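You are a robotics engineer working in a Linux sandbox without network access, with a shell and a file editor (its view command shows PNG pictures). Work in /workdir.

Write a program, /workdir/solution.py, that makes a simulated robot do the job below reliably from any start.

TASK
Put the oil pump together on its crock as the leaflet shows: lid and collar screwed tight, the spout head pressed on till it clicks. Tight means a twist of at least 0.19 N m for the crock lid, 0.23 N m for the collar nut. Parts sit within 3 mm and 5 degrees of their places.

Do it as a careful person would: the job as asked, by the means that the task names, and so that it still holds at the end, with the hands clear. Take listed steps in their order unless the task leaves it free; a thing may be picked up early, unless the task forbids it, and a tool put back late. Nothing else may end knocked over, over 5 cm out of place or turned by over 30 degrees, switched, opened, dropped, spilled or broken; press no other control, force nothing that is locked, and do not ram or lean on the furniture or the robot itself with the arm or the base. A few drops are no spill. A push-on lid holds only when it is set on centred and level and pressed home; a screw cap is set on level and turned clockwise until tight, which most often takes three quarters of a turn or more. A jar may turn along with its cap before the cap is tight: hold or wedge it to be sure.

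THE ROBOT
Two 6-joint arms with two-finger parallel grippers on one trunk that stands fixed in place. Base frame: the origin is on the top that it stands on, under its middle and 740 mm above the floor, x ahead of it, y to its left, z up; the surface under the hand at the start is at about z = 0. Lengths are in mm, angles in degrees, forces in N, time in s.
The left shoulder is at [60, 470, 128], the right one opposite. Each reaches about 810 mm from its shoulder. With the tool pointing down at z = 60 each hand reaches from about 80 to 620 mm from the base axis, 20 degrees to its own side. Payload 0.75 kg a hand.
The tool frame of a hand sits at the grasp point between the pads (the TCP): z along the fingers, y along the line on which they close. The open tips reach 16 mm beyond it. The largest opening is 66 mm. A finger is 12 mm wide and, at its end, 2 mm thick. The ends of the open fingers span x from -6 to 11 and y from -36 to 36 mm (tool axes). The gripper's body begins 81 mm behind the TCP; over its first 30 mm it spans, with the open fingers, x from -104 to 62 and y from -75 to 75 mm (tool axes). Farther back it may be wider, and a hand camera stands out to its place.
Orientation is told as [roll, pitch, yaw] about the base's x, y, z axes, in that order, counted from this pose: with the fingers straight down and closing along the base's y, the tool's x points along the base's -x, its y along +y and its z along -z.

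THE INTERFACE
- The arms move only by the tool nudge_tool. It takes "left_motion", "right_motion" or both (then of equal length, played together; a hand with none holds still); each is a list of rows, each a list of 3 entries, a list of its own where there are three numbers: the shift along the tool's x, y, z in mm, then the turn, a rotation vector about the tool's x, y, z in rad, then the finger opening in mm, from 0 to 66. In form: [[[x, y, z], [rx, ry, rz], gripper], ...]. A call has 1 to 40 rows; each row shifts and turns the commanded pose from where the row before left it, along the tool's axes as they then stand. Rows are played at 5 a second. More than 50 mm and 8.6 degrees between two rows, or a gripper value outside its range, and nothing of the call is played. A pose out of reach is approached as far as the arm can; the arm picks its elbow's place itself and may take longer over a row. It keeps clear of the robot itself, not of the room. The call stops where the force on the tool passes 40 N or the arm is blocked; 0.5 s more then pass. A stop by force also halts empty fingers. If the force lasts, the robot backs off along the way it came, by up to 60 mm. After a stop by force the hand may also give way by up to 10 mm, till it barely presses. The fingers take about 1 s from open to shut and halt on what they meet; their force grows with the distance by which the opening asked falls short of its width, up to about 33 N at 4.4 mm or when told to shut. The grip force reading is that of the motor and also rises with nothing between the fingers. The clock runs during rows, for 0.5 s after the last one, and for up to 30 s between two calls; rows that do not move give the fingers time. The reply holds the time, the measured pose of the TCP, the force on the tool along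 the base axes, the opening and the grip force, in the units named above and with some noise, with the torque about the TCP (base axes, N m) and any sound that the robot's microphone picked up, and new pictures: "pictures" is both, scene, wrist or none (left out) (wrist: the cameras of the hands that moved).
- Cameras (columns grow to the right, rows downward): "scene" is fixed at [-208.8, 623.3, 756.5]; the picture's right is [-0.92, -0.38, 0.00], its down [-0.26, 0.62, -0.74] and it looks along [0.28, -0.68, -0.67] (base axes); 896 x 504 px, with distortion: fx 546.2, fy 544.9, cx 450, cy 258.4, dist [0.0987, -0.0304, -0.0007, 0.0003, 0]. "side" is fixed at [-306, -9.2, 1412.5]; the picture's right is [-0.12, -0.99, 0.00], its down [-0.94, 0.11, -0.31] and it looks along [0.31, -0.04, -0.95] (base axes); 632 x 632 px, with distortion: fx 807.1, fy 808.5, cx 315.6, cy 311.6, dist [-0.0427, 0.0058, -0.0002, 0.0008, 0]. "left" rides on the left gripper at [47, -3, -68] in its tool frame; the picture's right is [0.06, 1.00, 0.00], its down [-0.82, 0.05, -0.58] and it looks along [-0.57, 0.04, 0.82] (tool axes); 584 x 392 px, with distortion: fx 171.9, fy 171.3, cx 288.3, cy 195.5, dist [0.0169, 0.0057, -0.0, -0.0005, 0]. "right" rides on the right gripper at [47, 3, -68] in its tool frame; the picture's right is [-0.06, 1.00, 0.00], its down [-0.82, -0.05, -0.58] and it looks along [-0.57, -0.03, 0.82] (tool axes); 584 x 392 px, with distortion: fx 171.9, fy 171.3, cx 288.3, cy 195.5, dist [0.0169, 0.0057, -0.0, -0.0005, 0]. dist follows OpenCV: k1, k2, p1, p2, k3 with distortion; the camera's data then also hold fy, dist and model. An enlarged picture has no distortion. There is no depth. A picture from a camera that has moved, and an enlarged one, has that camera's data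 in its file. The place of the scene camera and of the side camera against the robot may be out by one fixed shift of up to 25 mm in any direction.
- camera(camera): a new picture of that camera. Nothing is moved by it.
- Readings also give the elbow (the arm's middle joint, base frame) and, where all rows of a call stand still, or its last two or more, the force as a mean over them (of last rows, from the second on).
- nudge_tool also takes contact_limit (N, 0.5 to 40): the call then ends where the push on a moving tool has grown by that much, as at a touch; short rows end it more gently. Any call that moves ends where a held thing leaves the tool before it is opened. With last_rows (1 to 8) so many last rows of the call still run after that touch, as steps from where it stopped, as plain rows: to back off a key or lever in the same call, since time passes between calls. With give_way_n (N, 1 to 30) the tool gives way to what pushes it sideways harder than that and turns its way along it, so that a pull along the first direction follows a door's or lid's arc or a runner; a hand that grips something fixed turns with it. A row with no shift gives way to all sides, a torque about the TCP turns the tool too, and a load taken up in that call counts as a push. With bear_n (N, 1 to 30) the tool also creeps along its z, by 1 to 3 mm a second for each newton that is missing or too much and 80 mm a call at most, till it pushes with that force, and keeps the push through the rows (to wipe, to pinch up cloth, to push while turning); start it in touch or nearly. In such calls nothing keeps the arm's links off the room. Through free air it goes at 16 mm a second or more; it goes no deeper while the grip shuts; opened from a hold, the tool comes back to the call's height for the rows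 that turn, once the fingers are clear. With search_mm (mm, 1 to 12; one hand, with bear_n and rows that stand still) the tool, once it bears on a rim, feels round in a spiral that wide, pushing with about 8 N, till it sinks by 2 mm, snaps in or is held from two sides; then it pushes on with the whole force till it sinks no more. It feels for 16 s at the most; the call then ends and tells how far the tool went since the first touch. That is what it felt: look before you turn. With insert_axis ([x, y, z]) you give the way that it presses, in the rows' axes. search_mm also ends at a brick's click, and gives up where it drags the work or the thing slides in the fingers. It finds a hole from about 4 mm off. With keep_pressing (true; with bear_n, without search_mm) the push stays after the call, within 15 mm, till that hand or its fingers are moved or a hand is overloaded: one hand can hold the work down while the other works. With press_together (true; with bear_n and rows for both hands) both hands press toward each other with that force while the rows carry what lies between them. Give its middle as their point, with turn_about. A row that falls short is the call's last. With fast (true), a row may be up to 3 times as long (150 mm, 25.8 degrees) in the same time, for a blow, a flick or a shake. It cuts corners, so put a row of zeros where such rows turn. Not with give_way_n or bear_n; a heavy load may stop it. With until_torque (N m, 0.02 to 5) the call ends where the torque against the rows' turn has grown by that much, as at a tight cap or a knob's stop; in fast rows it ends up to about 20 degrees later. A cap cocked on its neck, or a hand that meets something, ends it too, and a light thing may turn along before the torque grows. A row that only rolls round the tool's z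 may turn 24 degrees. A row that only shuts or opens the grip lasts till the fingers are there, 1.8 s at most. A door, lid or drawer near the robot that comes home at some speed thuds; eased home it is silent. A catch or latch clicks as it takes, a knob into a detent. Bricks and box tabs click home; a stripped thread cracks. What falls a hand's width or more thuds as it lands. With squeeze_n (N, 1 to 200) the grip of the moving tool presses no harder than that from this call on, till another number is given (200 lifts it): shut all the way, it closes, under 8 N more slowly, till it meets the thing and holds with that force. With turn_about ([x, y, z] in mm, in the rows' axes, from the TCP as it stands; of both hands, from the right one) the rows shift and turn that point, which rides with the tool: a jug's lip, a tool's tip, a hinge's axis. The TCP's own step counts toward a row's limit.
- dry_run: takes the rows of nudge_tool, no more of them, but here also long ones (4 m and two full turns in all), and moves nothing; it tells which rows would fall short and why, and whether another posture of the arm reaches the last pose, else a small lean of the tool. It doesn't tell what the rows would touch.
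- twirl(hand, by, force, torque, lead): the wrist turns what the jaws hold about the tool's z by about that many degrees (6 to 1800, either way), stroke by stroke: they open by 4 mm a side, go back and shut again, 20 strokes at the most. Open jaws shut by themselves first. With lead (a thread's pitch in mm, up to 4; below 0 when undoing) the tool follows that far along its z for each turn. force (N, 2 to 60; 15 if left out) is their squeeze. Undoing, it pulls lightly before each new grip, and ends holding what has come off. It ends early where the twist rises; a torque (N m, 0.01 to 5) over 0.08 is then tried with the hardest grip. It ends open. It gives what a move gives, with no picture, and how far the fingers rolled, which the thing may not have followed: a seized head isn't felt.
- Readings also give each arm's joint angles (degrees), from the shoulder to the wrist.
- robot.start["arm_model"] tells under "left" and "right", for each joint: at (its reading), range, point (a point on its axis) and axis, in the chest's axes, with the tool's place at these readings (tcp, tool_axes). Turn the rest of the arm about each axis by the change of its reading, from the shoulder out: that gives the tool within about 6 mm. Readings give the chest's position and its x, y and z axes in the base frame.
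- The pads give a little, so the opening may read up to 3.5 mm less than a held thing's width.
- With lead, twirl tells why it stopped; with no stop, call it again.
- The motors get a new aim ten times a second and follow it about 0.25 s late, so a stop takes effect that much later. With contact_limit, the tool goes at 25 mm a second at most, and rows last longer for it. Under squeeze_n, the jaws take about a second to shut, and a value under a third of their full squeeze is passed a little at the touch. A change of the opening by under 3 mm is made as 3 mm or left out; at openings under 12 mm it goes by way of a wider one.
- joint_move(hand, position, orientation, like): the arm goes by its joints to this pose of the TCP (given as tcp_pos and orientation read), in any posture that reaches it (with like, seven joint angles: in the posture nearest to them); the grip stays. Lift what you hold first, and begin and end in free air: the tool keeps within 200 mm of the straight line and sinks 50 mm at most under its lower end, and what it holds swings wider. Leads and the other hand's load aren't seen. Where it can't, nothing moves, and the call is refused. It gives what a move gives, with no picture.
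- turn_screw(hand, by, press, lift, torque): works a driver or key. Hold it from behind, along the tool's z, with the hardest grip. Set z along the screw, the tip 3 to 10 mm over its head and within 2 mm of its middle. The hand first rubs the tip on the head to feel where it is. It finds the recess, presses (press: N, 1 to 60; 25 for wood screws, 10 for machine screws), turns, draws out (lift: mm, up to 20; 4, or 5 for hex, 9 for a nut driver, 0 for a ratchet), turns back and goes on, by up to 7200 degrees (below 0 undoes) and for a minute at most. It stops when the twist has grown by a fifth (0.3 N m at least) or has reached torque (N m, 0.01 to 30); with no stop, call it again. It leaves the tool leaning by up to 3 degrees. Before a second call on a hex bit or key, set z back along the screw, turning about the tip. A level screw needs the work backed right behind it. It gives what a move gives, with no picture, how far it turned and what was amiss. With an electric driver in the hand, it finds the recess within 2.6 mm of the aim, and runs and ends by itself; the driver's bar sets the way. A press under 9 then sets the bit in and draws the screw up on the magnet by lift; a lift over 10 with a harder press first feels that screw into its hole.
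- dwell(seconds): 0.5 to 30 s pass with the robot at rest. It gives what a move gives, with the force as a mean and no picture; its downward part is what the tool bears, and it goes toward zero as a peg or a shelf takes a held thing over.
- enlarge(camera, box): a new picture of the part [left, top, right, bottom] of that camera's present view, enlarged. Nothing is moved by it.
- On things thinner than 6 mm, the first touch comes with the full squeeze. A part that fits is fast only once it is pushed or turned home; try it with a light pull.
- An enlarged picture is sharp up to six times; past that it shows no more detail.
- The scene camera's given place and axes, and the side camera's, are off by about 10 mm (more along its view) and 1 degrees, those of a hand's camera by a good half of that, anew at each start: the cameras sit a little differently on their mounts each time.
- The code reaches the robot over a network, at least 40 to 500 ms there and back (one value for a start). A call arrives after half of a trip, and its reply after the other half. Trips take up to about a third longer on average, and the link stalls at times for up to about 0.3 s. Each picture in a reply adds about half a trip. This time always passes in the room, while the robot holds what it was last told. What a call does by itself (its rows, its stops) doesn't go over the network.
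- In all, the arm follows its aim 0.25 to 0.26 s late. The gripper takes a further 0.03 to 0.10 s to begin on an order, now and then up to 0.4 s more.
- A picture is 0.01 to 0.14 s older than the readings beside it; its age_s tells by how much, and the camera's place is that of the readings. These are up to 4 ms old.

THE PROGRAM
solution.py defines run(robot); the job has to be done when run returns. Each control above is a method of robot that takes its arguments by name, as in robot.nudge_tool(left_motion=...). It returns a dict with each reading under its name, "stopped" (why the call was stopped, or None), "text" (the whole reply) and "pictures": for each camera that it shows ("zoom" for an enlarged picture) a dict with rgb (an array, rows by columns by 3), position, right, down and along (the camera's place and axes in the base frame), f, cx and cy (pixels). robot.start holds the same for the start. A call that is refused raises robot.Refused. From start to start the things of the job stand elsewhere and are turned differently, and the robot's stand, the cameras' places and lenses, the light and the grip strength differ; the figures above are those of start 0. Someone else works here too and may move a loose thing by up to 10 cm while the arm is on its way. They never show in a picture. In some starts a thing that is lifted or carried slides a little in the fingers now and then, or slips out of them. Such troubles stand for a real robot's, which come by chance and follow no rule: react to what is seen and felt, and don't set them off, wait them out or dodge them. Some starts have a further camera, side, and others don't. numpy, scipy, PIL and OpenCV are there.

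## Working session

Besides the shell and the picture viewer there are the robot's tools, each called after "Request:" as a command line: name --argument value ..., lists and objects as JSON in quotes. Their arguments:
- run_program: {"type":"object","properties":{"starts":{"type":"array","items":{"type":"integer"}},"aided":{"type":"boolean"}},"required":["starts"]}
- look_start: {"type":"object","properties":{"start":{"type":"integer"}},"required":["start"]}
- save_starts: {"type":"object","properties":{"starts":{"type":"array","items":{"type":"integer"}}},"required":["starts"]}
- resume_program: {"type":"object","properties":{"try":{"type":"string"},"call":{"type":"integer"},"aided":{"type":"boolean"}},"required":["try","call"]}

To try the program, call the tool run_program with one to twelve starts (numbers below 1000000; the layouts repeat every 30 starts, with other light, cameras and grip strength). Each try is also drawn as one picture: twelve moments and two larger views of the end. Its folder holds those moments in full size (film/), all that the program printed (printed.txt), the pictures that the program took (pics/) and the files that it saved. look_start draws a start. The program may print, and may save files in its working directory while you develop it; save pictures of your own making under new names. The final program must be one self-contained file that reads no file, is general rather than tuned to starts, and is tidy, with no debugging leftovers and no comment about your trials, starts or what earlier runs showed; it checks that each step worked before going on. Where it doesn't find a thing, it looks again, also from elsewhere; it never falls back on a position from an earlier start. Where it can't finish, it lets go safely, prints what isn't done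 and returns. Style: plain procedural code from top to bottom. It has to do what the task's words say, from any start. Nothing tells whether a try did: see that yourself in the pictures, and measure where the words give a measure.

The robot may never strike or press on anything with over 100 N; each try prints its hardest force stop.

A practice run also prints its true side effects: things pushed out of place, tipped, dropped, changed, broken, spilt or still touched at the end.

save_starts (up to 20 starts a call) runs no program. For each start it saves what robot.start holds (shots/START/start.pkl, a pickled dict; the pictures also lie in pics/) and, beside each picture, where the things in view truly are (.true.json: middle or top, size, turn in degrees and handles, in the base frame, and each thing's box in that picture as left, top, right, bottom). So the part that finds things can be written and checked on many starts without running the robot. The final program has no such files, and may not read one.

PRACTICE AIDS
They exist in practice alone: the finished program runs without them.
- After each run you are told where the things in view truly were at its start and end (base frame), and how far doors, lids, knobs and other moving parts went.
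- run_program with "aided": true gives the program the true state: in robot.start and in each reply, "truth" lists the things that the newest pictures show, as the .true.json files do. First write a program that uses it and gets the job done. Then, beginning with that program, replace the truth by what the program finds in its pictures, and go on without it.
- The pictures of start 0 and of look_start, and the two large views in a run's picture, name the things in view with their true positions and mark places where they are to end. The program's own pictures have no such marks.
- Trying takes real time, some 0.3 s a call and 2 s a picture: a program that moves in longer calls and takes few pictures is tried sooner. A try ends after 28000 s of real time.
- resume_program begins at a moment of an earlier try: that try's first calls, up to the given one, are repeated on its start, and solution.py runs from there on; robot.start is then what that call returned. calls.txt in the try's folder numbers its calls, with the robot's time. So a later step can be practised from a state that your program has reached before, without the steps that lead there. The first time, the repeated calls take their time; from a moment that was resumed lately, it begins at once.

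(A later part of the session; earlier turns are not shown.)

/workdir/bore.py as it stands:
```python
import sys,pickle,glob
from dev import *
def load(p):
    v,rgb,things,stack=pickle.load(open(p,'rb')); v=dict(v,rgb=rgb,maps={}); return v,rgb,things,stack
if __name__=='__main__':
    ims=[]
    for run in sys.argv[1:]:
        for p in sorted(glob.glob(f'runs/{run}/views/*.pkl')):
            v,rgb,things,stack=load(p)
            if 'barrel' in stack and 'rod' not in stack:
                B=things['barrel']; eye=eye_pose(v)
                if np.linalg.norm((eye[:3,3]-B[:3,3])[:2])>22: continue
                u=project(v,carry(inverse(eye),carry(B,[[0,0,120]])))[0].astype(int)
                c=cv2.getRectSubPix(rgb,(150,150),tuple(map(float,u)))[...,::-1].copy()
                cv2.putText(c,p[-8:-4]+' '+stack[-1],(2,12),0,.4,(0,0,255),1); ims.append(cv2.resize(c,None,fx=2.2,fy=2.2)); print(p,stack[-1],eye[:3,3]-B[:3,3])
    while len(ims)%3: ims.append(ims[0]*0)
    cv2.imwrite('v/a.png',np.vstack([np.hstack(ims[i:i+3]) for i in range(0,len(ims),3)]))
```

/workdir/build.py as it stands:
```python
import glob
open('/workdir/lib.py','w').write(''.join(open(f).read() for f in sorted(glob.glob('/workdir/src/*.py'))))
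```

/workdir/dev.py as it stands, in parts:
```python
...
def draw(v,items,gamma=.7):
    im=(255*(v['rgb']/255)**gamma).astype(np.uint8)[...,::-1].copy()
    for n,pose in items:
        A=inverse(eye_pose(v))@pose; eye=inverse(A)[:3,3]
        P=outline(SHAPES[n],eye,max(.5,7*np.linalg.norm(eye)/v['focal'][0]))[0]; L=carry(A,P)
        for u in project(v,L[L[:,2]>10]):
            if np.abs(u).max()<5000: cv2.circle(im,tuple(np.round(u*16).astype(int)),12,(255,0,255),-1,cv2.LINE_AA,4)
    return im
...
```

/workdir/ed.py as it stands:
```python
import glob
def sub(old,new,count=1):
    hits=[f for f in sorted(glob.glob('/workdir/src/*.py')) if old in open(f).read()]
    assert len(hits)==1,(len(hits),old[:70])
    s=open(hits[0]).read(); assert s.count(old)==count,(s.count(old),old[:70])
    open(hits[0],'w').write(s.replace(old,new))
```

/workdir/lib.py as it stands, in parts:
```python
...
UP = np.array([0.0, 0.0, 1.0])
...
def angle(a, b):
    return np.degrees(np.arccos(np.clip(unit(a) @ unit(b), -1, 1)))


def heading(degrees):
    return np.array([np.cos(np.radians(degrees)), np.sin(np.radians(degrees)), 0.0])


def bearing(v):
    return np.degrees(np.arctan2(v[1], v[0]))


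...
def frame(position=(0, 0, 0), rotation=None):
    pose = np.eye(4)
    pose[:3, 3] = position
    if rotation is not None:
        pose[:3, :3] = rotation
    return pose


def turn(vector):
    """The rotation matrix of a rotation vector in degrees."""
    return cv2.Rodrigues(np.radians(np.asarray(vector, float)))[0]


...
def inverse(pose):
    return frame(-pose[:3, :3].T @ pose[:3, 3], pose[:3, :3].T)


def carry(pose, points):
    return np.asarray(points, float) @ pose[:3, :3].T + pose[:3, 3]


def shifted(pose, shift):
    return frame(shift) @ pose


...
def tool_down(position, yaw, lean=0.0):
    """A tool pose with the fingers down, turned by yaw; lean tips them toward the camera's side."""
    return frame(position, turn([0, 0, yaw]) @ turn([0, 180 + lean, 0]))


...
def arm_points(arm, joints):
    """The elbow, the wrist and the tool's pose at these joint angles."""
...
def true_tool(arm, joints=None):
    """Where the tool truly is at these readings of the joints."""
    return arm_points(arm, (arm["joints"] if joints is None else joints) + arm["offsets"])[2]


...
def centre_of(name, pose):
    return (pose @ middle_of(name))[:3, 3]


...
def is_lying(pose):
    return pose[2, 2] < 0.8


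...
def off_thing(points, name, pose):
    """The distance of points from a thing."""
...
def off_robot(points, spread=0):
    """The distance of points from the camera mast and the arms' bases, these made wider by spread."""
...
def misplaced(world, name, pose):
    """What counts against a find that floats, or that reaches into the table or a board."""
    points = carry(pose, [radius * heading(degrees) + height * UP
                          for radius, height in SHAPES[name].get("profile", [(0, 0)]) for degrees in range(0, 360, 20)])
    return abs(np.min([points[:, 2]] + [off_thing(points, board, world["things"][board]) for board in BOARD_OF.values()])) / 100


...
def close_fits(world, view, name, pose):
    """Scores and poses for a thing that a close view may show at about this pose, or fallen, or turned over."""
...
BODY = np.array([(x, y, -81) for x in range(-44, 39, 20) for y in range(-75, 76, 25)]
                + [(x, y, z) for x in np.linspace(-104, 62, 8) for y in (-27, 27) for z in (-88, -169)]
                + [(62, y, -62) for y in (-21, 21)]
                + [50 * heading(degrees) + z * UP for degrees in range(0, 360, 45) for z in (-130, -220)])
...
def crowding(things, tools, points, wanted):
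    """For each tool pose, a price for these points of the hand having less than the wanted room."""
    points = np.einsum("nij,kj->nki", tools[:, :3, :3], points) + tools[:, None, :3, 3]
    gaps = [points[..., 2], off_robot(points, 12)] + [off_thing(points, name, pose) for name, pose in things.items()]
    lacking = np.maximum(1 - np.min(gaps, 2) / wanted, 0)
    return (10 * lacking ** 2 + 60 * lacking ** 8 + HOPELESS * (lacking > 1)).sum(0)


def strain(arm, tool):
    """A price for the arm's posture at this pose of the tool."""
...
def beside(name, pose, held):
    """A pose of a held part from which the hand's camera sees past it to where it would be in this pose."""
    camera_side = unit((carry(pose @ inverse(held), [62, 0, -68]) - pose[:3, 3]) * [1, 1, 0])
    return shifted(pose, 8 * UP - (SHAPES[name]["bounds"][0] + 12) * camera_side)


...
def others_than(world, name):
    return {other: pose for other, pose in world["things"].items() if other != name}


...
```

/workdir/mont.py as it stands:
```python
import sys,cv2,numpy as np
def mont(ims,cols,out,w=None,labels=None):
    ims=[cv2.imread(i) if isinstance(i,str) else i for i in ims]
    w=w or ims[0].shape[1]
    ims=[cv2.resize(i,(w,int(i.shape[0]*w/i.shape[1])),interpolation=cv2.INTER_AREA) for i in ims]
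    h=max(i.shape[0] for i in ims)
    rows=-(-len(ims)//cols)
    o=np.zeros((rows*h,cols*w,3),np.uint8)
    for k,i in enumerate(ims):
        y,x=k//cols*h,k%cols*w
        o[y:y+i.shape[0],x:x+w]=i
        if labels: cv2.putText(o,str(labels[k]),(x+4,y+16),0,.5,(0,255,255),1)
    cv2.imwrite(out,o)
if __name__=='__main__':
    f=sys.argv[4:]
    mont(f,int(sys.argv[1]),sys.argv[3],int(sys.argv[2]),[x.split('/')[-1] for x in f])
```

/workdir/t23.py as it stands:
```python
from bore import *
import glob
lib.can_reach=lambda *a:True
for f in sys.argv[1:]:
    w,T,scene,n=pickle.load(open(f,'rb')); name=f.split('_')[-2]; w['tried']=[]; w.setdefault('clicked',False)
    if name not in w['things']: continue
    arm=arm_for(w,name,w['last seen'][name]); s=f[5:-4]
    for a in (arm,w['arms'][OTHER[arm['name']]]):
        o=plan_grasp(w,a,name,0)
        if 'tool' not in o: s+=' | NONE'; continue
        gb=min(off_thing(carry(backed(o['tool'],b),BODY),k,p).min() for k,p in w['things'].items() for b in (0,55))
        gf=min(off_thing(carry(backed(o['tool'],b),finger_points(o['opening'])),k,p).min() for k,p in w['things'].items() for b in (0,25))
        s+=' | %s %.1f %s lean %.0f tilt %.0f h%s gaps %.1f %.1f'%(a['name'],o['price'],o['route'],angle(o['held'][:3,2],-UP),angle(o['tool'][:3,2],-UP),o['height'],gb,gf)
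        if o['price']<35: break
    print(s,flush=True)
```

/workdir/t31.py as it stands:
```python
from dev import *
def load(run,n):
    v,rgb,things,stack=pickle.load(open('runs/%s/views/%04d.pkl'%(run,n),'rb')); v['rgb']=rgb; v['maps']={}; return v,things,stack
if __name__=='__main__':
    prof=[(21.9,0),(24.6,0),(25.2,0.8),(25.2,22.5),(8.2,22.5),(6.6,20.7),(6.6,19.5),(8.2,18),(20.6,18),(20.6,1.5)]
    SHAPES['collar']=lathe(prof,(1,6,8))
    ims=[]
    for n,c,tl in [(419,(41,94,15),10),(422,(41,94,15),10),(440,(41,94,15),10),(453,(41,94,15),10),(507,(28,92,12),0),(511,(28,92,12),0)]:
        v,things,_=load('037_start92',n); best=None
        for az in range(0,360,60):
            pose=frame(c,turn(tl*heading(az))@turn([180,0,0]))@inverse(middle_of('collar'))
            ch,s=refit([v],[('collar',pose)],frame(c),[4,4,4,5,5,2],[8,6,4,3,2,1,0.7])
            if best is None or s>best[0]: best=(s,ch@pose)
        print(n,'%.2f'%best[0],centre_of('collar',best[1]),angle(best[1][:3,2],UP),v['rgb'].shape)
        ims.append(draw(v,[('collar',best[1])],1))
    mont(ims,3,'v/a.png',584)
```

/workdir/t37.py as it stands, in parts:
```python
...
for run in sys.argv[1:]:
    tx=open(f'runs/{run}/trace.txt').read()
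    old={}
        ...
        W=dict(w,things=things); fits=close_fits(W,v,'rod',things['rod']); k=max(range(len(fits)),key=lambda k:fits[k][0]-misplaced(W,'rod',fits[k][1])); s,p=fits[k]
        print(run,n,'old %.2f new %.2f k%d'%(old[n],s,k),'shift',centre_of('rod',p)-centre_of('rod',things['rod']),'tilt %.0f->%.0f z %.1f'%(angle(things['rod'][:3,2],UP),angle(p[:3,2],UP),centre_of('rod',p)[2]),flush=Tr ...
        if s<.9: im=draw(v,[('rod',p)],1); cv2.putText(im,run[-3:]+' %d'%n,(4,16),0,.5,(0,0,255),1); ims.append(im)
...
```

```bash
cd /workdir && cat dev.py | head -150; cat drop2.py
```

```text
import sys,pickle,time,os,traceback
sys.path.insert(0,'/workdir')
import lib
from lib import *
from mont import mont
np.set_printoptions(suppress=True,linewidth=220,precision=1,legacy='1.25')
NAMES={'crock lid':'lid','collar nut':'collar','spout head':'spout','pump barrel':'barrel','valve ball':'ball','pump spring':'spring','piston rod':'rod','stoneware crock':'crock','blue drying board':'blue','green drying board':'green'}
LOG=open('trace.txt','w') if '/runs/' in os.getcwd() else sys.stdout
N=[0]; SPY=[False]; Q=[False]; BEST={}
def log(*a): print('[%d]'%N[0],*a,file=LOG,flush=True)
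def short(r): return ' | '.join(l for l in r['text'].split('\n') if not l.startswith(('left_','right_','chest','clock','truth','left joints allow','right joints allow')))[:400]
class Spy:
    def __init__(s,robot):
        s.robot=robot; s.start=robot.start; s.Refused=robot.Refused; s.T={}; s.eat(robot.start); s.scene=(robot.start.get('pictures') or {}).get('scene'); s.seen=set()
    def eat(s,r):
        for t in r.get('truth',[]) or []: s.T[NAMES.get(t['name'],t['name'])]=t
    def __getattr__(s,n):
        f=getattr(s.robot,n)
        def g(**k):
            r=f(**k); N[0]+=1; s.eat(r); s.last=r
            if n=='nudge_tool':
                t=short(r)
                if r['stopped'] or any(x in t for x in('heard','short','reach','clear')): log('   !!',r['stopped'],t)
            return r
        return g
def keep(world,name):
    spy=world['robot']; pickle.dump(({k:v for k,v in world.items() if k!='robot'},spy.T,spy.scene,N[0]),open(name+'.pkl','wb')); log('KEPT',name)
def again(robot,path):
    w,T,scene,N[0]=pickle.load(open(path,'rb')); w.setdefault('clicked',False); w['tried']=[t if isinstance(t,tuple) else (t,4) for t in w['tried']]; spy=Spy(robot); spy.T={**T,**spy.T}; spy.scene=scene; w['robot']=spy
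    if 'left_tcp_pos' in robot.start:
        for a in w['arms'].values(): note_readings(a,robot.start)
    return w
def draw(v,items,gamma=.7):
    im=(255*(v['rgb']/255)**gamma).astype(np.uint8)[...,::-1].copy()
    for n,pose in items:
        A=inverse(eye_pose(v))@pose; eye=inverse(A)[:3,3]
        P=outline(SHAPES[n],eye,max(.5,7*np.linalg.norm(eye)/v['focal'][0]))[0]; L=carry(A,P)
        for u in project(v,L[L[:,2]>10]):
            if np.abs(u).max()<5000: cv2.circle(im,tuple(np.round(u*16).astype(int)),12,(255,0,255),-1,cv2.LINE_AA,4)
    return im
def peek(w,at,z=4):
    spy=w['robot']; v=make_view(spy.scene); u=project(v,carry(inverse(v['given']),np.array(at,float))); W,H=896/z,504/z
    x,y=np.clip(u[0]-W/2,0,896-W),np.clip(u[1]-H/2,0,504-H)
    r=spy.enlarge(camera='scene',box=[int(x),int(y),int(x+W),int(y+H)]); os.makedirs('s',exist_ok=True); cv2.imwrite('s/%04d.jpg'%N[0],r['pictures']['zoom']['rgb'][...,::-1])
def tr(w,*names):
    for n in names:
        t=w['robot'].T.get(n)
        if t: log('  truth',n,t['centre'],'yaw',t['yaw'],'tilt',t['tilt'],t['foot_top_z'],{k:v for k,v in t.items() if k not in('name','centre','yaw','tilt','foot_top_z','size','box')})
def hook(name):
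    def deco(f):
        old=getattr(lib,name); new=lambda *a,**k:f(old,*a,**k); setattr(lib,name,new); globals()[name]=new
    return deco
def hooks():
    os.makedirs('s',exist_ok=True); os.makedirs('views',exist_ok=True); PL=open('plays.pkl','wb')
    @hook('look')
    def _(old,w,arm,box):
        v=old(w,arm,box); v['n']=N[0]; v['items']={}
        pickle.dump((dict(v,rgb=None,maps={}),v['rgb'],dict(w['things']),list(w['stack'])),open('views/%04d.pkl'%N[0],'wb')); return v
    @hook('refit')
    def _(old,views,parts,about,dev,reaches,hiders=()):
        c,s=old(views,parts,about,dev,reaches,hiders)
        if len(views)==1:
            v=views[0]; key=(v['n'],parts[-1][0],len(parts))
            if s<BEST.get(key,0):
                if not Q[0]: log('  (fit)',key[1],step_of(inverse(about)@c@about),'%.2f'%s)
                return c,s
            BEST[key]=s; v['items'].update({n:c@p for n,p in parts}); im=draw(v,v['items'].items()); cv2.putText(im,str(v['n']),(4,16),0,.5,(0,0,255),1); cv2.imwrite('s/%04d.jpg'%v['n'],im)
            log('  fit','+'.join(n for n,p in parts),step_of(inverse(about)@c@about),'%.2f'%s,'at',(c@parts[-1][1])[:3,3])
        return c,s
    @hook('fit_resting')
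    def _(old,w,views,name,pose,reaches):
        s,p=old(w,views,name,pose,reaches)
        if len(views)<=3: log('  score',name,len(views),'%.2f'%s,p[:3,3],'tilt %.0f'%angle(p[:3,2],UP),'sunk %.1f'%(100*misplaced(w,name,p)))
        return s,p
    @hook('fit_coil')
    def _(old,w,v,near):
        s,p=old(w,v,near); log('  coil %.2f'%s,centre_of('spring',p),'tilt %.0f yaw %.0f'%(angle(p[:3,2],UP),bearing(p[:3,2])))
        if s>.6: cv2.imwrite('s/%04dc.jpg'%v['n'],draw(v,[('spring',p)]))
        return s,p
    @hook('plan_grasp')
    def _(old,w,arm,name,d):
        t=time.process_time(); o=old(w,arm,name,d)
        if 'tool' not in o: log('plan',name,arm['name'],'NONE'); return o
        log('plan',name,arm['name'],'price %.1f'%o['price'],o['route'],'depth %.0f'%carry(o['held'],o['height']*UP)[2],'lean %.0f'%angle(o['held'][:3,2],-UP),'tilt %.0f'%angle(o['tool'][:3,2],-UP),o['height'],o['opening'],reading_for(arm,o['tool']),'%.1fs'%(time.process_time()-t)); return o
    J=[]
    @hook('jog')
    def _(old,w,arm,change):
        r=old(w,arm,change); J.append((true_tool(arm),arm['force'].copy())); return r
    @hook('settle')
    def _(old,w,arm,goal,held,across,along):
        J.clear(); m=miss(arm,goal,held)
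        try: old(w,arm,goal,held,across,along)
        finally: log('  settle',len(J),m[3:],'->',miss(arm,goal,held))
    @hook('glide')
    def _(old,w,arm,begin,end,held,stride):
        J.clear(); ok=old(w,arm,begin,end,held,stride); way=end[:3,3]-begin[:3,3]; n=max(1,int(np.ceil(np.linalg.norm(way)/stride))); lag=[];lat=[]
        for k,(T,F) in enumerate(J[:n]):
            d=begin[:3,3]+way*(k+1)/n-(T@held)[:3,3]; lag.append(d@unit(way)); lat.append(np.linalg.norm(d-lag[-1]*unit(way)))
        log('  glide',ok,'%.0f->%.0f now %.1f'%(begin[2,3],end[2,3],(true_tool(arm)@held)[2,3]),'lag',np.array(lag),'lat %.1f'%max(lat),'Fz',[int(F[2]) for T,F in J]); return ok
    @hook('set_grip')
    def _(old,w,arm,opening,*a):
        old(w,arm,opening,*a); log('  grip',opening,'->',arm['width'],w['robot'].last[arm['name']+'_grasp_force'])
    @hook('screw')
    def _(old,w,arm,deg,**k):
        j=arm['joints'][5]; t,s=old(w,arm,deg,**k); log('  screw %.1f did %.1f twist %.2f'%(deg,j-arm['joints'][5],t),true_tool(arm)[:3,3],'F',arm['force'],'Tq',np.round(w['robot'].last[arm['name']+'_torque'],2).tolist())
        if SPY[0] and 'truth' in w['robot'].last:
            w['robot'].eat(w['robot'].robot.camera(camera=arm['name'])); N[0]+=1; T=w['robot'].T; log('     yaws',*['%s %s'%(n,T[n]['yaw']) for n in('crock','lid','collar') if n in T],T['crock']['centre'][:2])
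        return t,s
    @hook('mount')
    def _(old,w,name):
        keep(w,'w_%s_%d'%(name,N[0])); log('=====',name)
        try: old(w,name)
        except Exception as e: log('  EXC',repr(e)); raise
        finally: tr(w,name,'crock')
    @hook('is_on_stack')
    def _(old,w,arm,name):
        Q[0]=name=='spout'; r=old(w,arm,name); Q[0]=False; log('  on_stack',name,r,off_seat(w,name)); tr(w,name); return r
    @hook('sign_in_barrel')
    def _(old,w,arm,name):
        r=old(w,arm,name); log('  bore %s %.2f'%(name,r)); return r
    @hook('lift_off')
    def _(old,w,arm,h):
        z=true_tool(arm)[2,3]; old(w,arm,h); log('  lift_off',h,'from %.1f by %.1f'%(z,true_tool(arm)[2,3]-z))
    @hook('share_found')
    def _(old,s):
        r=old(s)
        if len(s)>30: log('  calibration support %.2f'%r)
        return r
    @hook('play')
    def _(old,w,rows,**k):
        b={h:(w['arms'][h]['joints'].copy(),w['arms'][h]['read'].copy(),w['arms'][h]['lag'].copy()) for h in rows}
        r=old(w,rows,**k)
        pickle.dump((N[0],rows,k,b,{h:(w['arms'][h]['joints'].copy(),w['arms'][h]['read'].copy(),w['arms'][h]['force'].copy()) for h in rows},r['stopped']),PL); PL.flush()
        if 'bear_n' in k and not any(any(x[1]) for x in list(rows.values())[0]):
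            a=w['arms'][list(rows)[0]]; log('  bear',k['bear_n'],true_tool(a)[:3,3],a['force'],w['clicked'])
        return r
    @hook('new_world')
    def _(old,robot):
        w=old(robot); w['robot']=Spy(robot); return w
import sys; sys.path.insert(0,'/workdir')
import dev, lib
from dev import *
ALWAYS=['rod','collar','spout']; POOL=['lid','lid','ball','spring']; PICK=1
def run(robot):
    hooks()
    w=lib.new_world(robot); rng=np.random.default_rng(int(abs(robot.start['left_force'][0]*1000+robot.start['left_tcp_pos'][0]*100+robot.start['right_tcp_pos'][1]*10)))
    chosen=ALWAYS+list(rng.choice(POOL,PICK,replace=False))
    try:
        lib.persist(w,lib.explore)
        def toss(w,name):
            if w['stack seen by'] is None: lib.see_stack(w,lib.arm_for(w,name,w['last seen'][name]))
            arm=lib.fetch(w,name); t=true_tool(arm); c=centre_of(name,load_pose(arm))
            up=raised(arm,t,t[2,3]+rng.uniform(70,150))
            for k in range(30):
                g=frame(up[:3,3],turn(rng.uniform(0,15 if name in('lid','ball') else 45)*heading(rng.uniform(0,360)))@up[:3,:3])
                if strain(arm,g)<10 and crowding(w['things'],g[None],BODY,20)[0]<3: break
            else: g=up
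            lib.move(w,arm,up,g,pace=25)
            lib.unload(w,arm); lib.set_grip(w,arm,66); w['robot'].dwell(seconds=2); lib.back_off(w)
        for name in STEPS:
            if name in chosen:
                if not lib.persist(w,toss,name): print('TOSS FAILED',name)
                w['robot'].camera(camera='scene'); T=w['robot'].T[name]; print('--',name,'dropped',T['centre'],'tilt',T['tilt'],'call',N[0])
            if not lib.persist(w,lib.mount,name): print('FAILED',name); break
        else: print('DONE')
        lib.persist(w,lib.retire)
    except Exception: log(traceback.format_exc()); print(traceback.format_exc()[-900:])
```

```bash
cd /workdir && cat > e1.py <<'EOF'
from ed import sub
sub('''    elif name in ("lid", "collar", "spout") or is_lying(pose):
''','''    elif name in ("lid", "collar", "spout") or angle(pose[:3, 2], UP) > 8:
''')
sub('''    elif name in ("collar", "spout"):
        starts.append(''','''    elif name in ("barrel", "rod"):
        starts += [(0.1, frame(pose[:3, 3], turn(22 * heading(degrees)))) for degrees in range(0, 360, 45)]
    elif name in ("collar", "spout"):
        starts.append(''')
sub('''may show at about this pose, or fallen, or turned over."""''','''may show at about this pose, or leaning, or turned over."""''')
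sub('''    distance = np.clip((point - arm["shoulder"]) @ out - short, 190, 525)
    tool = tool_down(arm["shoulder"] * [1, 1, 0] + distance * out + height * UP, bearing(out) + roll)
    arm["grip"] = 66
''','''    for distance in np.arange(np.clip((point - arm["shoulder"]) @ out - short, 190, 525), 180, -10):
        tool = tool_down(arm["shoulder"] * [1, 1, 0] + distance * out + height * UP, bearing(out) + roll)
        if off_robot(carry(tool, BODY)).min() > 20:
            break
    arm["grip"] = 66
''')
EOF
python e1.py && python build.py && cat > t38.py <<'EOF'
from dev import *
from t31 import load
import glob,re
ims=[]
for run in sys.argv[1:]:
    tx=open(f'runs/{run}/trace.txt').read()
    for name in ('rod','barrel'):
        old={}
        for n,s in re.findall(r'\[(\d+)\]   score %s 1 ([\d.]+) '%name,tx): old[int(n)]=max(old.get(int(n),0),float(s))
        fs=sorted(glob.glob(f'runs/{run}/w_{name}*.pkl'))
        if not fs: continue
        w=pickle.load(open(fs[0],'rb'))[0]
        for n in sorted(old):
            v,things,stack=load(run,n)
            if name not in things or is_lying(things[name]): continue
            t=time.time()
            W=dict(w,things=things); fits=close_fits(W,v,name,things[name]); k=max(range(len(fits)),key=lambda k:fits[k][0]-misplaced(W,name,fits[k][1])); s,p=fits[k]
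            print(run,name,n,'old %.2f new %.2f k%d'%(old[n],s,k),'others %.2f'%max(f[0] for f in fits[2:]),'centre',centre_of(name,p),'tilt %.0f'%angle(p[:3,2],UP),'%.1fs'%(time.time()-t),flush=True)
            if k>1: im=draw(v,[(name,p)],1); cv2.putText(im,run[-3:]+' %d'%n,(4,16),0,.5,(0,0,255),1); ims.append(im)
if ims: mont(ims[:12],4,'v/a.png',440)
EOF
python t38.py 040_start151 039_start158 037_start74 037_start75 037_start76 037_start78 2>&1 | tail -50
```

```text
040_start151 rod 362 old 1.07 new 1.07 k1 others 0.67 centre [ 118.7 -292.7   55.5] tilt 0 0.6s
040_start151 rod 365 old 1.07 new 1.07 k1 others 0.60 centre [ 118.7 -292.2   55.4] tilt 0 0.5s
040_start151 rod 440 old 0.67 new 0.97 k9 others 0.97 centre [ 124.9 -278.    57.8] tilt 23 0.6s
040_start151 rod 495 old 0.66 new 0.94 k11 others 0.94 centre [ 124.1 -277.3   57.5] tilt 23 0.6s
040_start151 rod 550 old 0.63 new 1.02 k9 others 1.02 centre [ 125.2 -278.1   57.9] tilt 23 0.5s
040_start151 rod 563 old 0.64 new 0.96 k11 others 0.96 centre [ 123.7 -277.4   57.5] tilt 23 0.5s
040_start151 rod 618 old 0.49 new 1.01 k9 others 1.01 centre [ 125.  -278.6   57.9] tilt 23 0.5s
040_start151 rod 673 old 0.45 new 1.03 k11 others 1.03 centre [ 123.6 -278.2   57.8] tilt 23 0.5s
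040_start151 barrel 158 old 0.98 new 0.98 k1 others 0.23 centre [ 171.2 -299.7   68.6] tilt 0 0.5s
040_start151 barrel 161 old 0.99 new 0.99 k0 others 0.28 centre [ 171.2 -299.8   68.6] tilt 0 0.5s
039_start158 barrel 159 old 0.90 new 0.90 k0 others 0.35 centre [  32.3 -259.3   68.2] tilt 0 0.5s
039_start158 barrel 162 old 0.90 new 0.90 k0 others 0.37 centre [  32.4 -259.2   68.2] tilt 0 0.5s
037_start74 rod 339 old 1.05 new 1.04 k0 others 0.58 centre [ 121.7 -288.8   55.4] tilt 0 0.5s
037_start74 rod 342 old 1.08 new 1.06 k1 others 0.58 centre [ 121.8 -288.2   55.3] tilt 0 0.5s
037_start74 barrel 167 old 0.93 new 0.93 k0 others 0.24 centre [ 278.  -375.7   60.6] tilt 0 0.6s
037_start74 barrel 170 old 0.99 new 0.99 k1 others 0.23 centre [ 278.1 -375.9   60.6] tilt 0 0.7s
037_start75 rod 323 old 1.09 new 1.11 k0 others 0.70 centre [ 113.  -294.5   55.5] tilt 0 0.5s
037_start75 rod 326 old 1.06 new 1.05 k1 others 0.63 centre [ 113.3 -294.4   55.3] tilt 0 0.5s
037_start75 barrel 156 old 1.04 new 1.04 k1 others 0.23 centre [ 265.2 -373.2   60.3] tilt 0 0.5s
037_start75 barrel 159 old 1.06 new 1.06 k1 others 0.22 centre [ 265.1 -373.3   60.1] tilt 0 0.5s
037_start76 rod 335 old 1.05 new 1.06 k0 others 0.67 centre [ 114.1 -293.    55.5] tilt 0 0.5s
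037_start76 rod 338 old 1.04 new 1.02 k1 others 0.68 centre [ 114.5 -292.7   55.3] tilt 0 0.5s
037_start76 barrel 160 old 1.03 new 1.03 k1 others 0.29 centre [  26.9 -265.3   60.1] tilt 0 0.5s
037_start76 barrel 163 old 1.04 new 1.04 k1 others 0.27 centre [  27.1 -265.4   60.2] tilt 0 0.5s
037_start78 rod 324 old 1.03 new 1.07 k0 others 0.64 centre [ 131.4 -297.5   55.4] tilt 0 0.5s
037_start78 rod 327 old 1.02 new 1.02 k1 others 0.66 centre [ 131.2 -297.7   55.5] tilt 0 0.5s
037_start78 barrel 154 old 1.02 new 1.02 k1 others 0.21 centre [  80.7 -306.8   68.1] tilt 0 0.5s
037_start78 barrel 157 old 1.05 new 1.05 k1 others 0.36 centre [  80.9 -307.    68.1] tilt 0 0.6s
```

```bash
cd /workdir && grep -n "plan rod\|EXC\|!!" runs/040_start157/trace.txt | cut -c1-260 | head -40; ls runs/040_start157/*.pkl; cat pl.py
```

```text
20:[63]    !! None heard: thud
94:[168]    !! stopped in row 23 (left hand): the torque grew by the amount asked; the commanded pose is now the measured one stopped in row 23 (left hand): the torque grew by the amount asked; the commanded pose is now the measured one
213:[284]    !! None heard: thud
273:[357] plan rod right price 6.7 straight depth 8 lean 0 tilt 0 82 36 [ 75.8 -27.2 142.5   0.5  61.2  -0.4] 2.6s
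318:[402] plan rod right price 69.1 straight depth 13 lean 108 tilt 20 27 24 [ 96.4  -8.1 145.3  -2.1  59.5  60.6] 3.5s
319:[403] plan rod left NONE
350:[422]   EXC Mishap('the right hand did not get where it was sent (None)')
386:[458] plan rod right price 66.3 straight depth 13 lean 108 tilt 12 27 36 [ 91.6 -15.  149.8   1.6  53.5  49.9] 2.7s
387:[459] plan rod left NONE
418:[478]   EXC Mishap('the right hand did not get where it was sent (None)')
464:[515] plan rod right price 65.8 straight depth 13 lean 96 tilt 19 27 24 [107.4 -11.1 147.9 -11.4  56.7  74.6] 3.5s
465:[516] plan rod left NONE
509:[537]   EXC Mishap('the crock is not where it was')
556:[583] plan rod right price 74.1 straight depth 13 lean 108 tilt 9 27 36 [ 83.3 -19.7 153.6   9.5  47.8  36.2] 3.9s
557:[584] plan rod left NONE
588:[603]   EXC Mishap('the right hand did not get where it was sent (None)')
634:[640] plan rod right price 65.7 straight depth 13 lean 108 tilt 20 44 36 [ 99.   -7.7 146.1   0.5  58.   61.9] 3.1s
635:[641] plan rod left NONE
667:[662]   EXC Mishap('the right hand does not come to rest where it should')
703:[701] plan rod right price 67.8 straight depth 13 lean 108 tilt 29 60 24 [105.6  -0.8 142.6  -0.1  63.5  71.1] 3.0s
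704:[702] plan rod left NONE
934:[959]    !! stopped in row 22 (left hand): the torque grew by the amount asked; the commanded pose is now the measured one stopped in row 22 (left hand): the torque grew by the amount asked; the commanded pose is now the measured one
1039:[1047]    !! None heard: snap
runs/040_start157/plays.pkl
runs/040_start157/w_ball_245.pkl
runs/040_start157/w_barrel_175.pkl
runs/040_start157/w_collar_787.pkl
runs/040_start157/w_lid_67.pkl
runs/040_start157/w_rod_382.pkl
runs/040_start157/w_rod_447.pkl
runs/040_start157/w_rod_503.pkl
runs/040_start157/w_rod_564.pkl
runs/040_start157/w_rod_626.pkl
runs/040_start157/w_rod_686.pkl
runs/040_start157/w_spout_999.pkl
runs/040_start157/w_spring_294.pkl
from dev import *
run,a,b=sys.argv[1],int(sys.argv[2]),int(sys.argv[3]); f=open(f'runs/{run}/plays.pkl','rb')
while True:
    try: n,rows,k,before,after,st=pickle.load(f)
    except EOFError: break
    if a<=n<=b:
        for h in rows: print(n,h,len(rows[h]),k,'row0',np.array(rows[h][0][0]),np.degrees(rows[h][0][1]),'| J',after[h][0],'P',after[h][1][:3,3],'F',after[h][2],st)
```

```bash
cd /workdir && cat > t39.py <<'EOF'
from dev import *
w=pickle.load(open('runs/040_start157/w_rod_447.pkl','rb'))[0]; arm=w['arms']['right']
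f=open('runs/040_start157/plays.pkl','rb')
while True:
    try: n,rows,k,before,after,st=pickle.load(f)
    except EOFError: break
    if n in (422,478,603,661,662,536,535,720,721,722) and 'right' in rows:
        J=after['right'][0]; T=true_tool(arm,J); P=carry(T,BODY)
        # commanded end
        C=before['right'][1].copy()
        for r in rows['right']: C=C@frame(r[0],turn(np.degrees(r[1])))
        g={k:round(float(off_thing(P,k,p).min()),0) for k,p in w['things'].items() if k in('crock','lid','barrel','leaflet')}
        el,wr,_=arm_points(arm,J+arm['offsets'])
        print(n,J,'tcp',T[:3,3],'z',T[:3,2],'x',T[:3,0],'cmd-read',(C-after['right'][1])[:3,3],'F',after['right'][2],g,'robot %.0f'%off_robot(P).min(),'wrist',wr,'elbow',el)
EOF
python t39.py; grep -n "" runs/040_start157/calls.txt | sed -n 420,424p | cut -c1-300
```

```text
422 [  97.    22.3  118.  -120.2   86.3  -40.9] tcp [189.2 -18.1 225.8] z [0.8 0.5 0.3] x [-0.3 -0.2  0.9] cmd-read [  9.   -1.3 -30.1] F [-5.3 -9.3 25.6] {'leaflet': 201.0, 'crock': 2.0, 'lid': -0.0, 'barrel': 31.0} robot 39 wrist [  25.6 -109.7  156.9] elbow [  44.2 -304.3  384.5]
478 [  96.9   22.2  118.  -120.6   85.7  -40.9] tcp [189.  -16.1 225.4] z [0.8 0.5 0.3] x [-0.3 -0.2  0.9] cmd-read [ 10.2  -2.8 -31. ] F [-7.5 -9.8 25.8] {'leaflet': 201.0, 'crock': 1.0, 'lid': -0.0, 'barrel': 30.0} robot 38 wrist [  26.1 -109.5  157.4] elbow [  44.5 -304.5  384.7]
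535 [ 52.4  22.6 110.2 102.3  81.7  42.4] tcp [178.6 -14.6 205. ] z [-0.6  0.8  0.1] x [ 0.1 -0.1  1. ] cmd-read [ 0.7 -1.2 -6.3] F [ 0.5 -0.1  2.7] {'leaflet': 48.0, 'crock': 11.0, 'lid': 18.0, 'barrel': 43.0} robot 179 wrist [ 306.9 -166.2  183.6] elbow [ 165.9 -339.8  383.6]
536 [ 52.4  23.9 111.3 102.7  81.5  40.3] tcp [178.9 -15.3 190.4] z [-0.6  0.8  0.1] x [ 0.1 -0.1  1. ] cmd-read [ 0.4 -0.2 -0.1] F [1.3 1.3 4.3] {'leaflet': 43.0, 'crock': 11.0, 'lid': 20.0, 'barrel': 44.0} robot 177 wrist [ 305.3 -168.6  170.2] elbow [ 169.7 -335.2  379.6]
603 [  96.8   22.1  118.4 -121.    86.1  -40.9] tcp [189.3 -17.9 226. ] z [0.8 0.5 0.3] x [-0.3 -0.2  0.9] cmd-read [ 10.1  -2.8 -31.1] F [ -5.6 -14.1  27.3] {'leaflet': 199.0, 'crock': 2.0, 'lid': -1.0, 'barrel': 31.0} robot 41 wrist [  27.  -111.3  156.7] elbow [  44.8 -305.1  385. ]
661 [  97.9   25.3  111.8 -113.1   90.2  -46.6] tcp [192.8 -18.8 226.2] z [0.9 0.3 0.3] x [-0.3 -0.1  0.9] cmd-read [  5.6  -2.7 -13.9] F [-5.   2.8 21.7] {'leaflet': 205.0, 'crock': 1.0, 'lid': -1.0, 'barrel': 31.0} robot 20 wrist [ 16.7 -85.1 159.1] elbow [  39.9 -291.6  375.5]
662 [  97.9   25.2  111.9 -113.2   89.9  -46.6] tcp [193.1 -18.3 226.1] z [0.9 0.3 0.3] x [-0.3 -0.1  0.9] cmd-read [-4.9  0.9 23. ] F [-3.4  5.4 -1.2] {'leaflet': 205.0, 'crock': 1.0, 'lid': -1.0, 'barrel': 31.0} robot 21 wrist [ 17.2 -85.2 159.4] elbow [  40.2 -291.9  375.7]
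720 [105.4  -5.6 141.    0.3  69.5  71.6] tcp [  25.7 -328.5   46.9] z [ 0.1 -0.5 -0.9] x [-0.9 -0.4  0.1] cmd-read [ 0.5 -0.4  0.1] F [ 0.5 -1.3 -8.6] {'leaflet': 221.0, 'crock': 153.0, 'lid': 149.0, 'barrel': 169.0} robot 72 wrist [   2.  -235.9  222.3] elbow [  53.4 -443.6  432.6]
721 [  97.6   23.5  111.  -111.5   88.1  -48.6] tcp [197.9 -18.5 234.8] z [0.9 0.3 0.3] x [-0.3 -0.1  1. ] cmd-read [ 2.2 -3.3 -6.1] F [-2.1  2.   5.3] {'leaflet': 210.0, 'crock': 1.0, 'lid': -3.0, 'barrel': 31.0} robot 21 wrist [ 18.8 -82.9 174.2] elbow [  41.8 -299.1  380.9]
722 [  97.5   24.4  112.2 -111.8   88.6  -46.4] tcp [198.5 -20.9 224.1] z [0.9 0.3 0.3] x [-0.3 -0.1  1. ] cmd-read [ 0.9 -0.1 -0.7] F [-2.4  2.4  6.4] {'leaflet': 204.0, 'crock': 2.0, 'lid': -1.0, 'barrel': 32.0} robot 24 wrist [ 19.9 -86.5 163.4] elbow [  41.7 -295.   378.1]
420:420 749.0 s nudge_tool
421:421 750.4 s nudge_tool
422:422 758.2 s nudge_tool
423:423 759.6 s nudge_tool
424:424 761.0 s nudge_tool
```

```bash
cd /workdir && python t23.py runs/037_start74/w_*.pkl runs/040_start157/w_rod_447.pkl runs/040_start166/w_rod*.pkl 2>&1 | cut -c1-200 && cat > e1.py <<'EOF'
from ed import sub
sub('''    prices = crowding(others_than(world, name), shifted(poses, -15 * UP) @ inverse(held), BODY, 20)
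    prices += [sum(strain(arm, at @ inverse(held)) for at in (pose, beside(name, pose, held))) for pose in poses]
''','''    tools, asides = poses @ inverse(held), np.array([beside(name, pose, held) for pose in poses]) @ inverse(held)
    prices = np.max([crowding(others_than(world, name), at, BODY, 20) for at in (shifted(tools, -15 * UP), asides)], 0)
    prices += [strain(arm, tool) + strain(arm, aside) for tool, aside in zip(tools, asides)]
''')
EOF
python e1.py && python build.py && echo ---- && python t23.py runs/037_start74/w_*.pkl runs/040_start157/w_rod_447.pkl runs/040_start166/w_rod*.pkl 2>&1 | cut -c1-200
```

```text
037_start74/w_ball_229 | right 9.4 straight lean 0 tilt 0 h9 gaps 27.3 3.0
037_start74/w_barrel_162 | right 7.6 straight lean 0 tilt 0 h116 gaps 76.1 12.0
037_start74/w_collar_394 | left 8.3 straight lean 0 tilt 1 h13 gaps 62.1 5.0
037_start74/w_lid_34 | left 11.8 straight lean 0 tilt 1 h28.5 gaps 27.5 5.5
037_start74/w_rod_337 | right 6.8 straight lean 0 tilt 0 h82 gaps 76.0 12.0
037_start74/w_spout_564 | left 10.3 straight lean 12 tilt 11 h24.5 gaps 72.5 11.0
037_start74/w_spring_282 | right 18.2 straight lean 72 tilt 18 h44 gaps 41.7 9.4
040_start157/w_rod_447 | right 46.7 straight lean 96 tilt 29 h60 gaps 53.3 6.2 | NONE
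040_start166/w_rod_386 | right 7.6 straight lean 0 tilt 18 h82 gaps 76.0 12.0
040_start166/w_rod_446 | right 35.9 straight lean 96 tilt 11 h60 gaps 25.3 9.4 | left 33.6 straight lean 72 tilt 29 h60 gaps 10.5 7.6
----
037_start74/w_ball_229 | right 9.4 straight lean 0 tilt 0 h9 gaps 27.3 3.0
037_start74/w_barrel_162 | right 7.6 straight lean 0 tilt 0 h116 gaps 76.1 12.0
037_start74/w_collar_394 | left 8.3 straight lean 0 tilt 1 h13 gaps 62.1 5.0
037_start74/w_lid_34 | left 11.8 straight lean 0 tilt 1 h28.5 gaps 27.5 5.5
037_start74/w_rod_337 | right 6.8 straight lean 0 tilt 0 h82 gaps 76.0 12.0
037_start74/w_spout_564 | left 10.3 straight lean 12 tilt 11 h24.5 gaps 72.5 11.0
037_start74/w_spring_282 | right 18.2 straight lean 72 tilt 18 h44 gaps 41.7 9.4
040_start157/w_rod_447 | right 46.7 straight lean 96 tilt 29 h60 gaps 53.3 6.2 | NONE
040_start166/w_rod_386 | right 7.6 straight lean 0 tilt 18 h82 gaps 76.0 12.0
040_start166/w_rod_446 | right 35.9 straight lean 96 tilt 11 h60 gaps 25.3 9.4 | left 33.6 straight lean 72 tilt 29 h60 gaps 10.5 7.6
```

```bash
cd /workdir && python build.py && cp lib.py solution.py && python -m pyflakes solution.py 2>&1 | head
```

```text
python3.13: No module named pyflakes
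```

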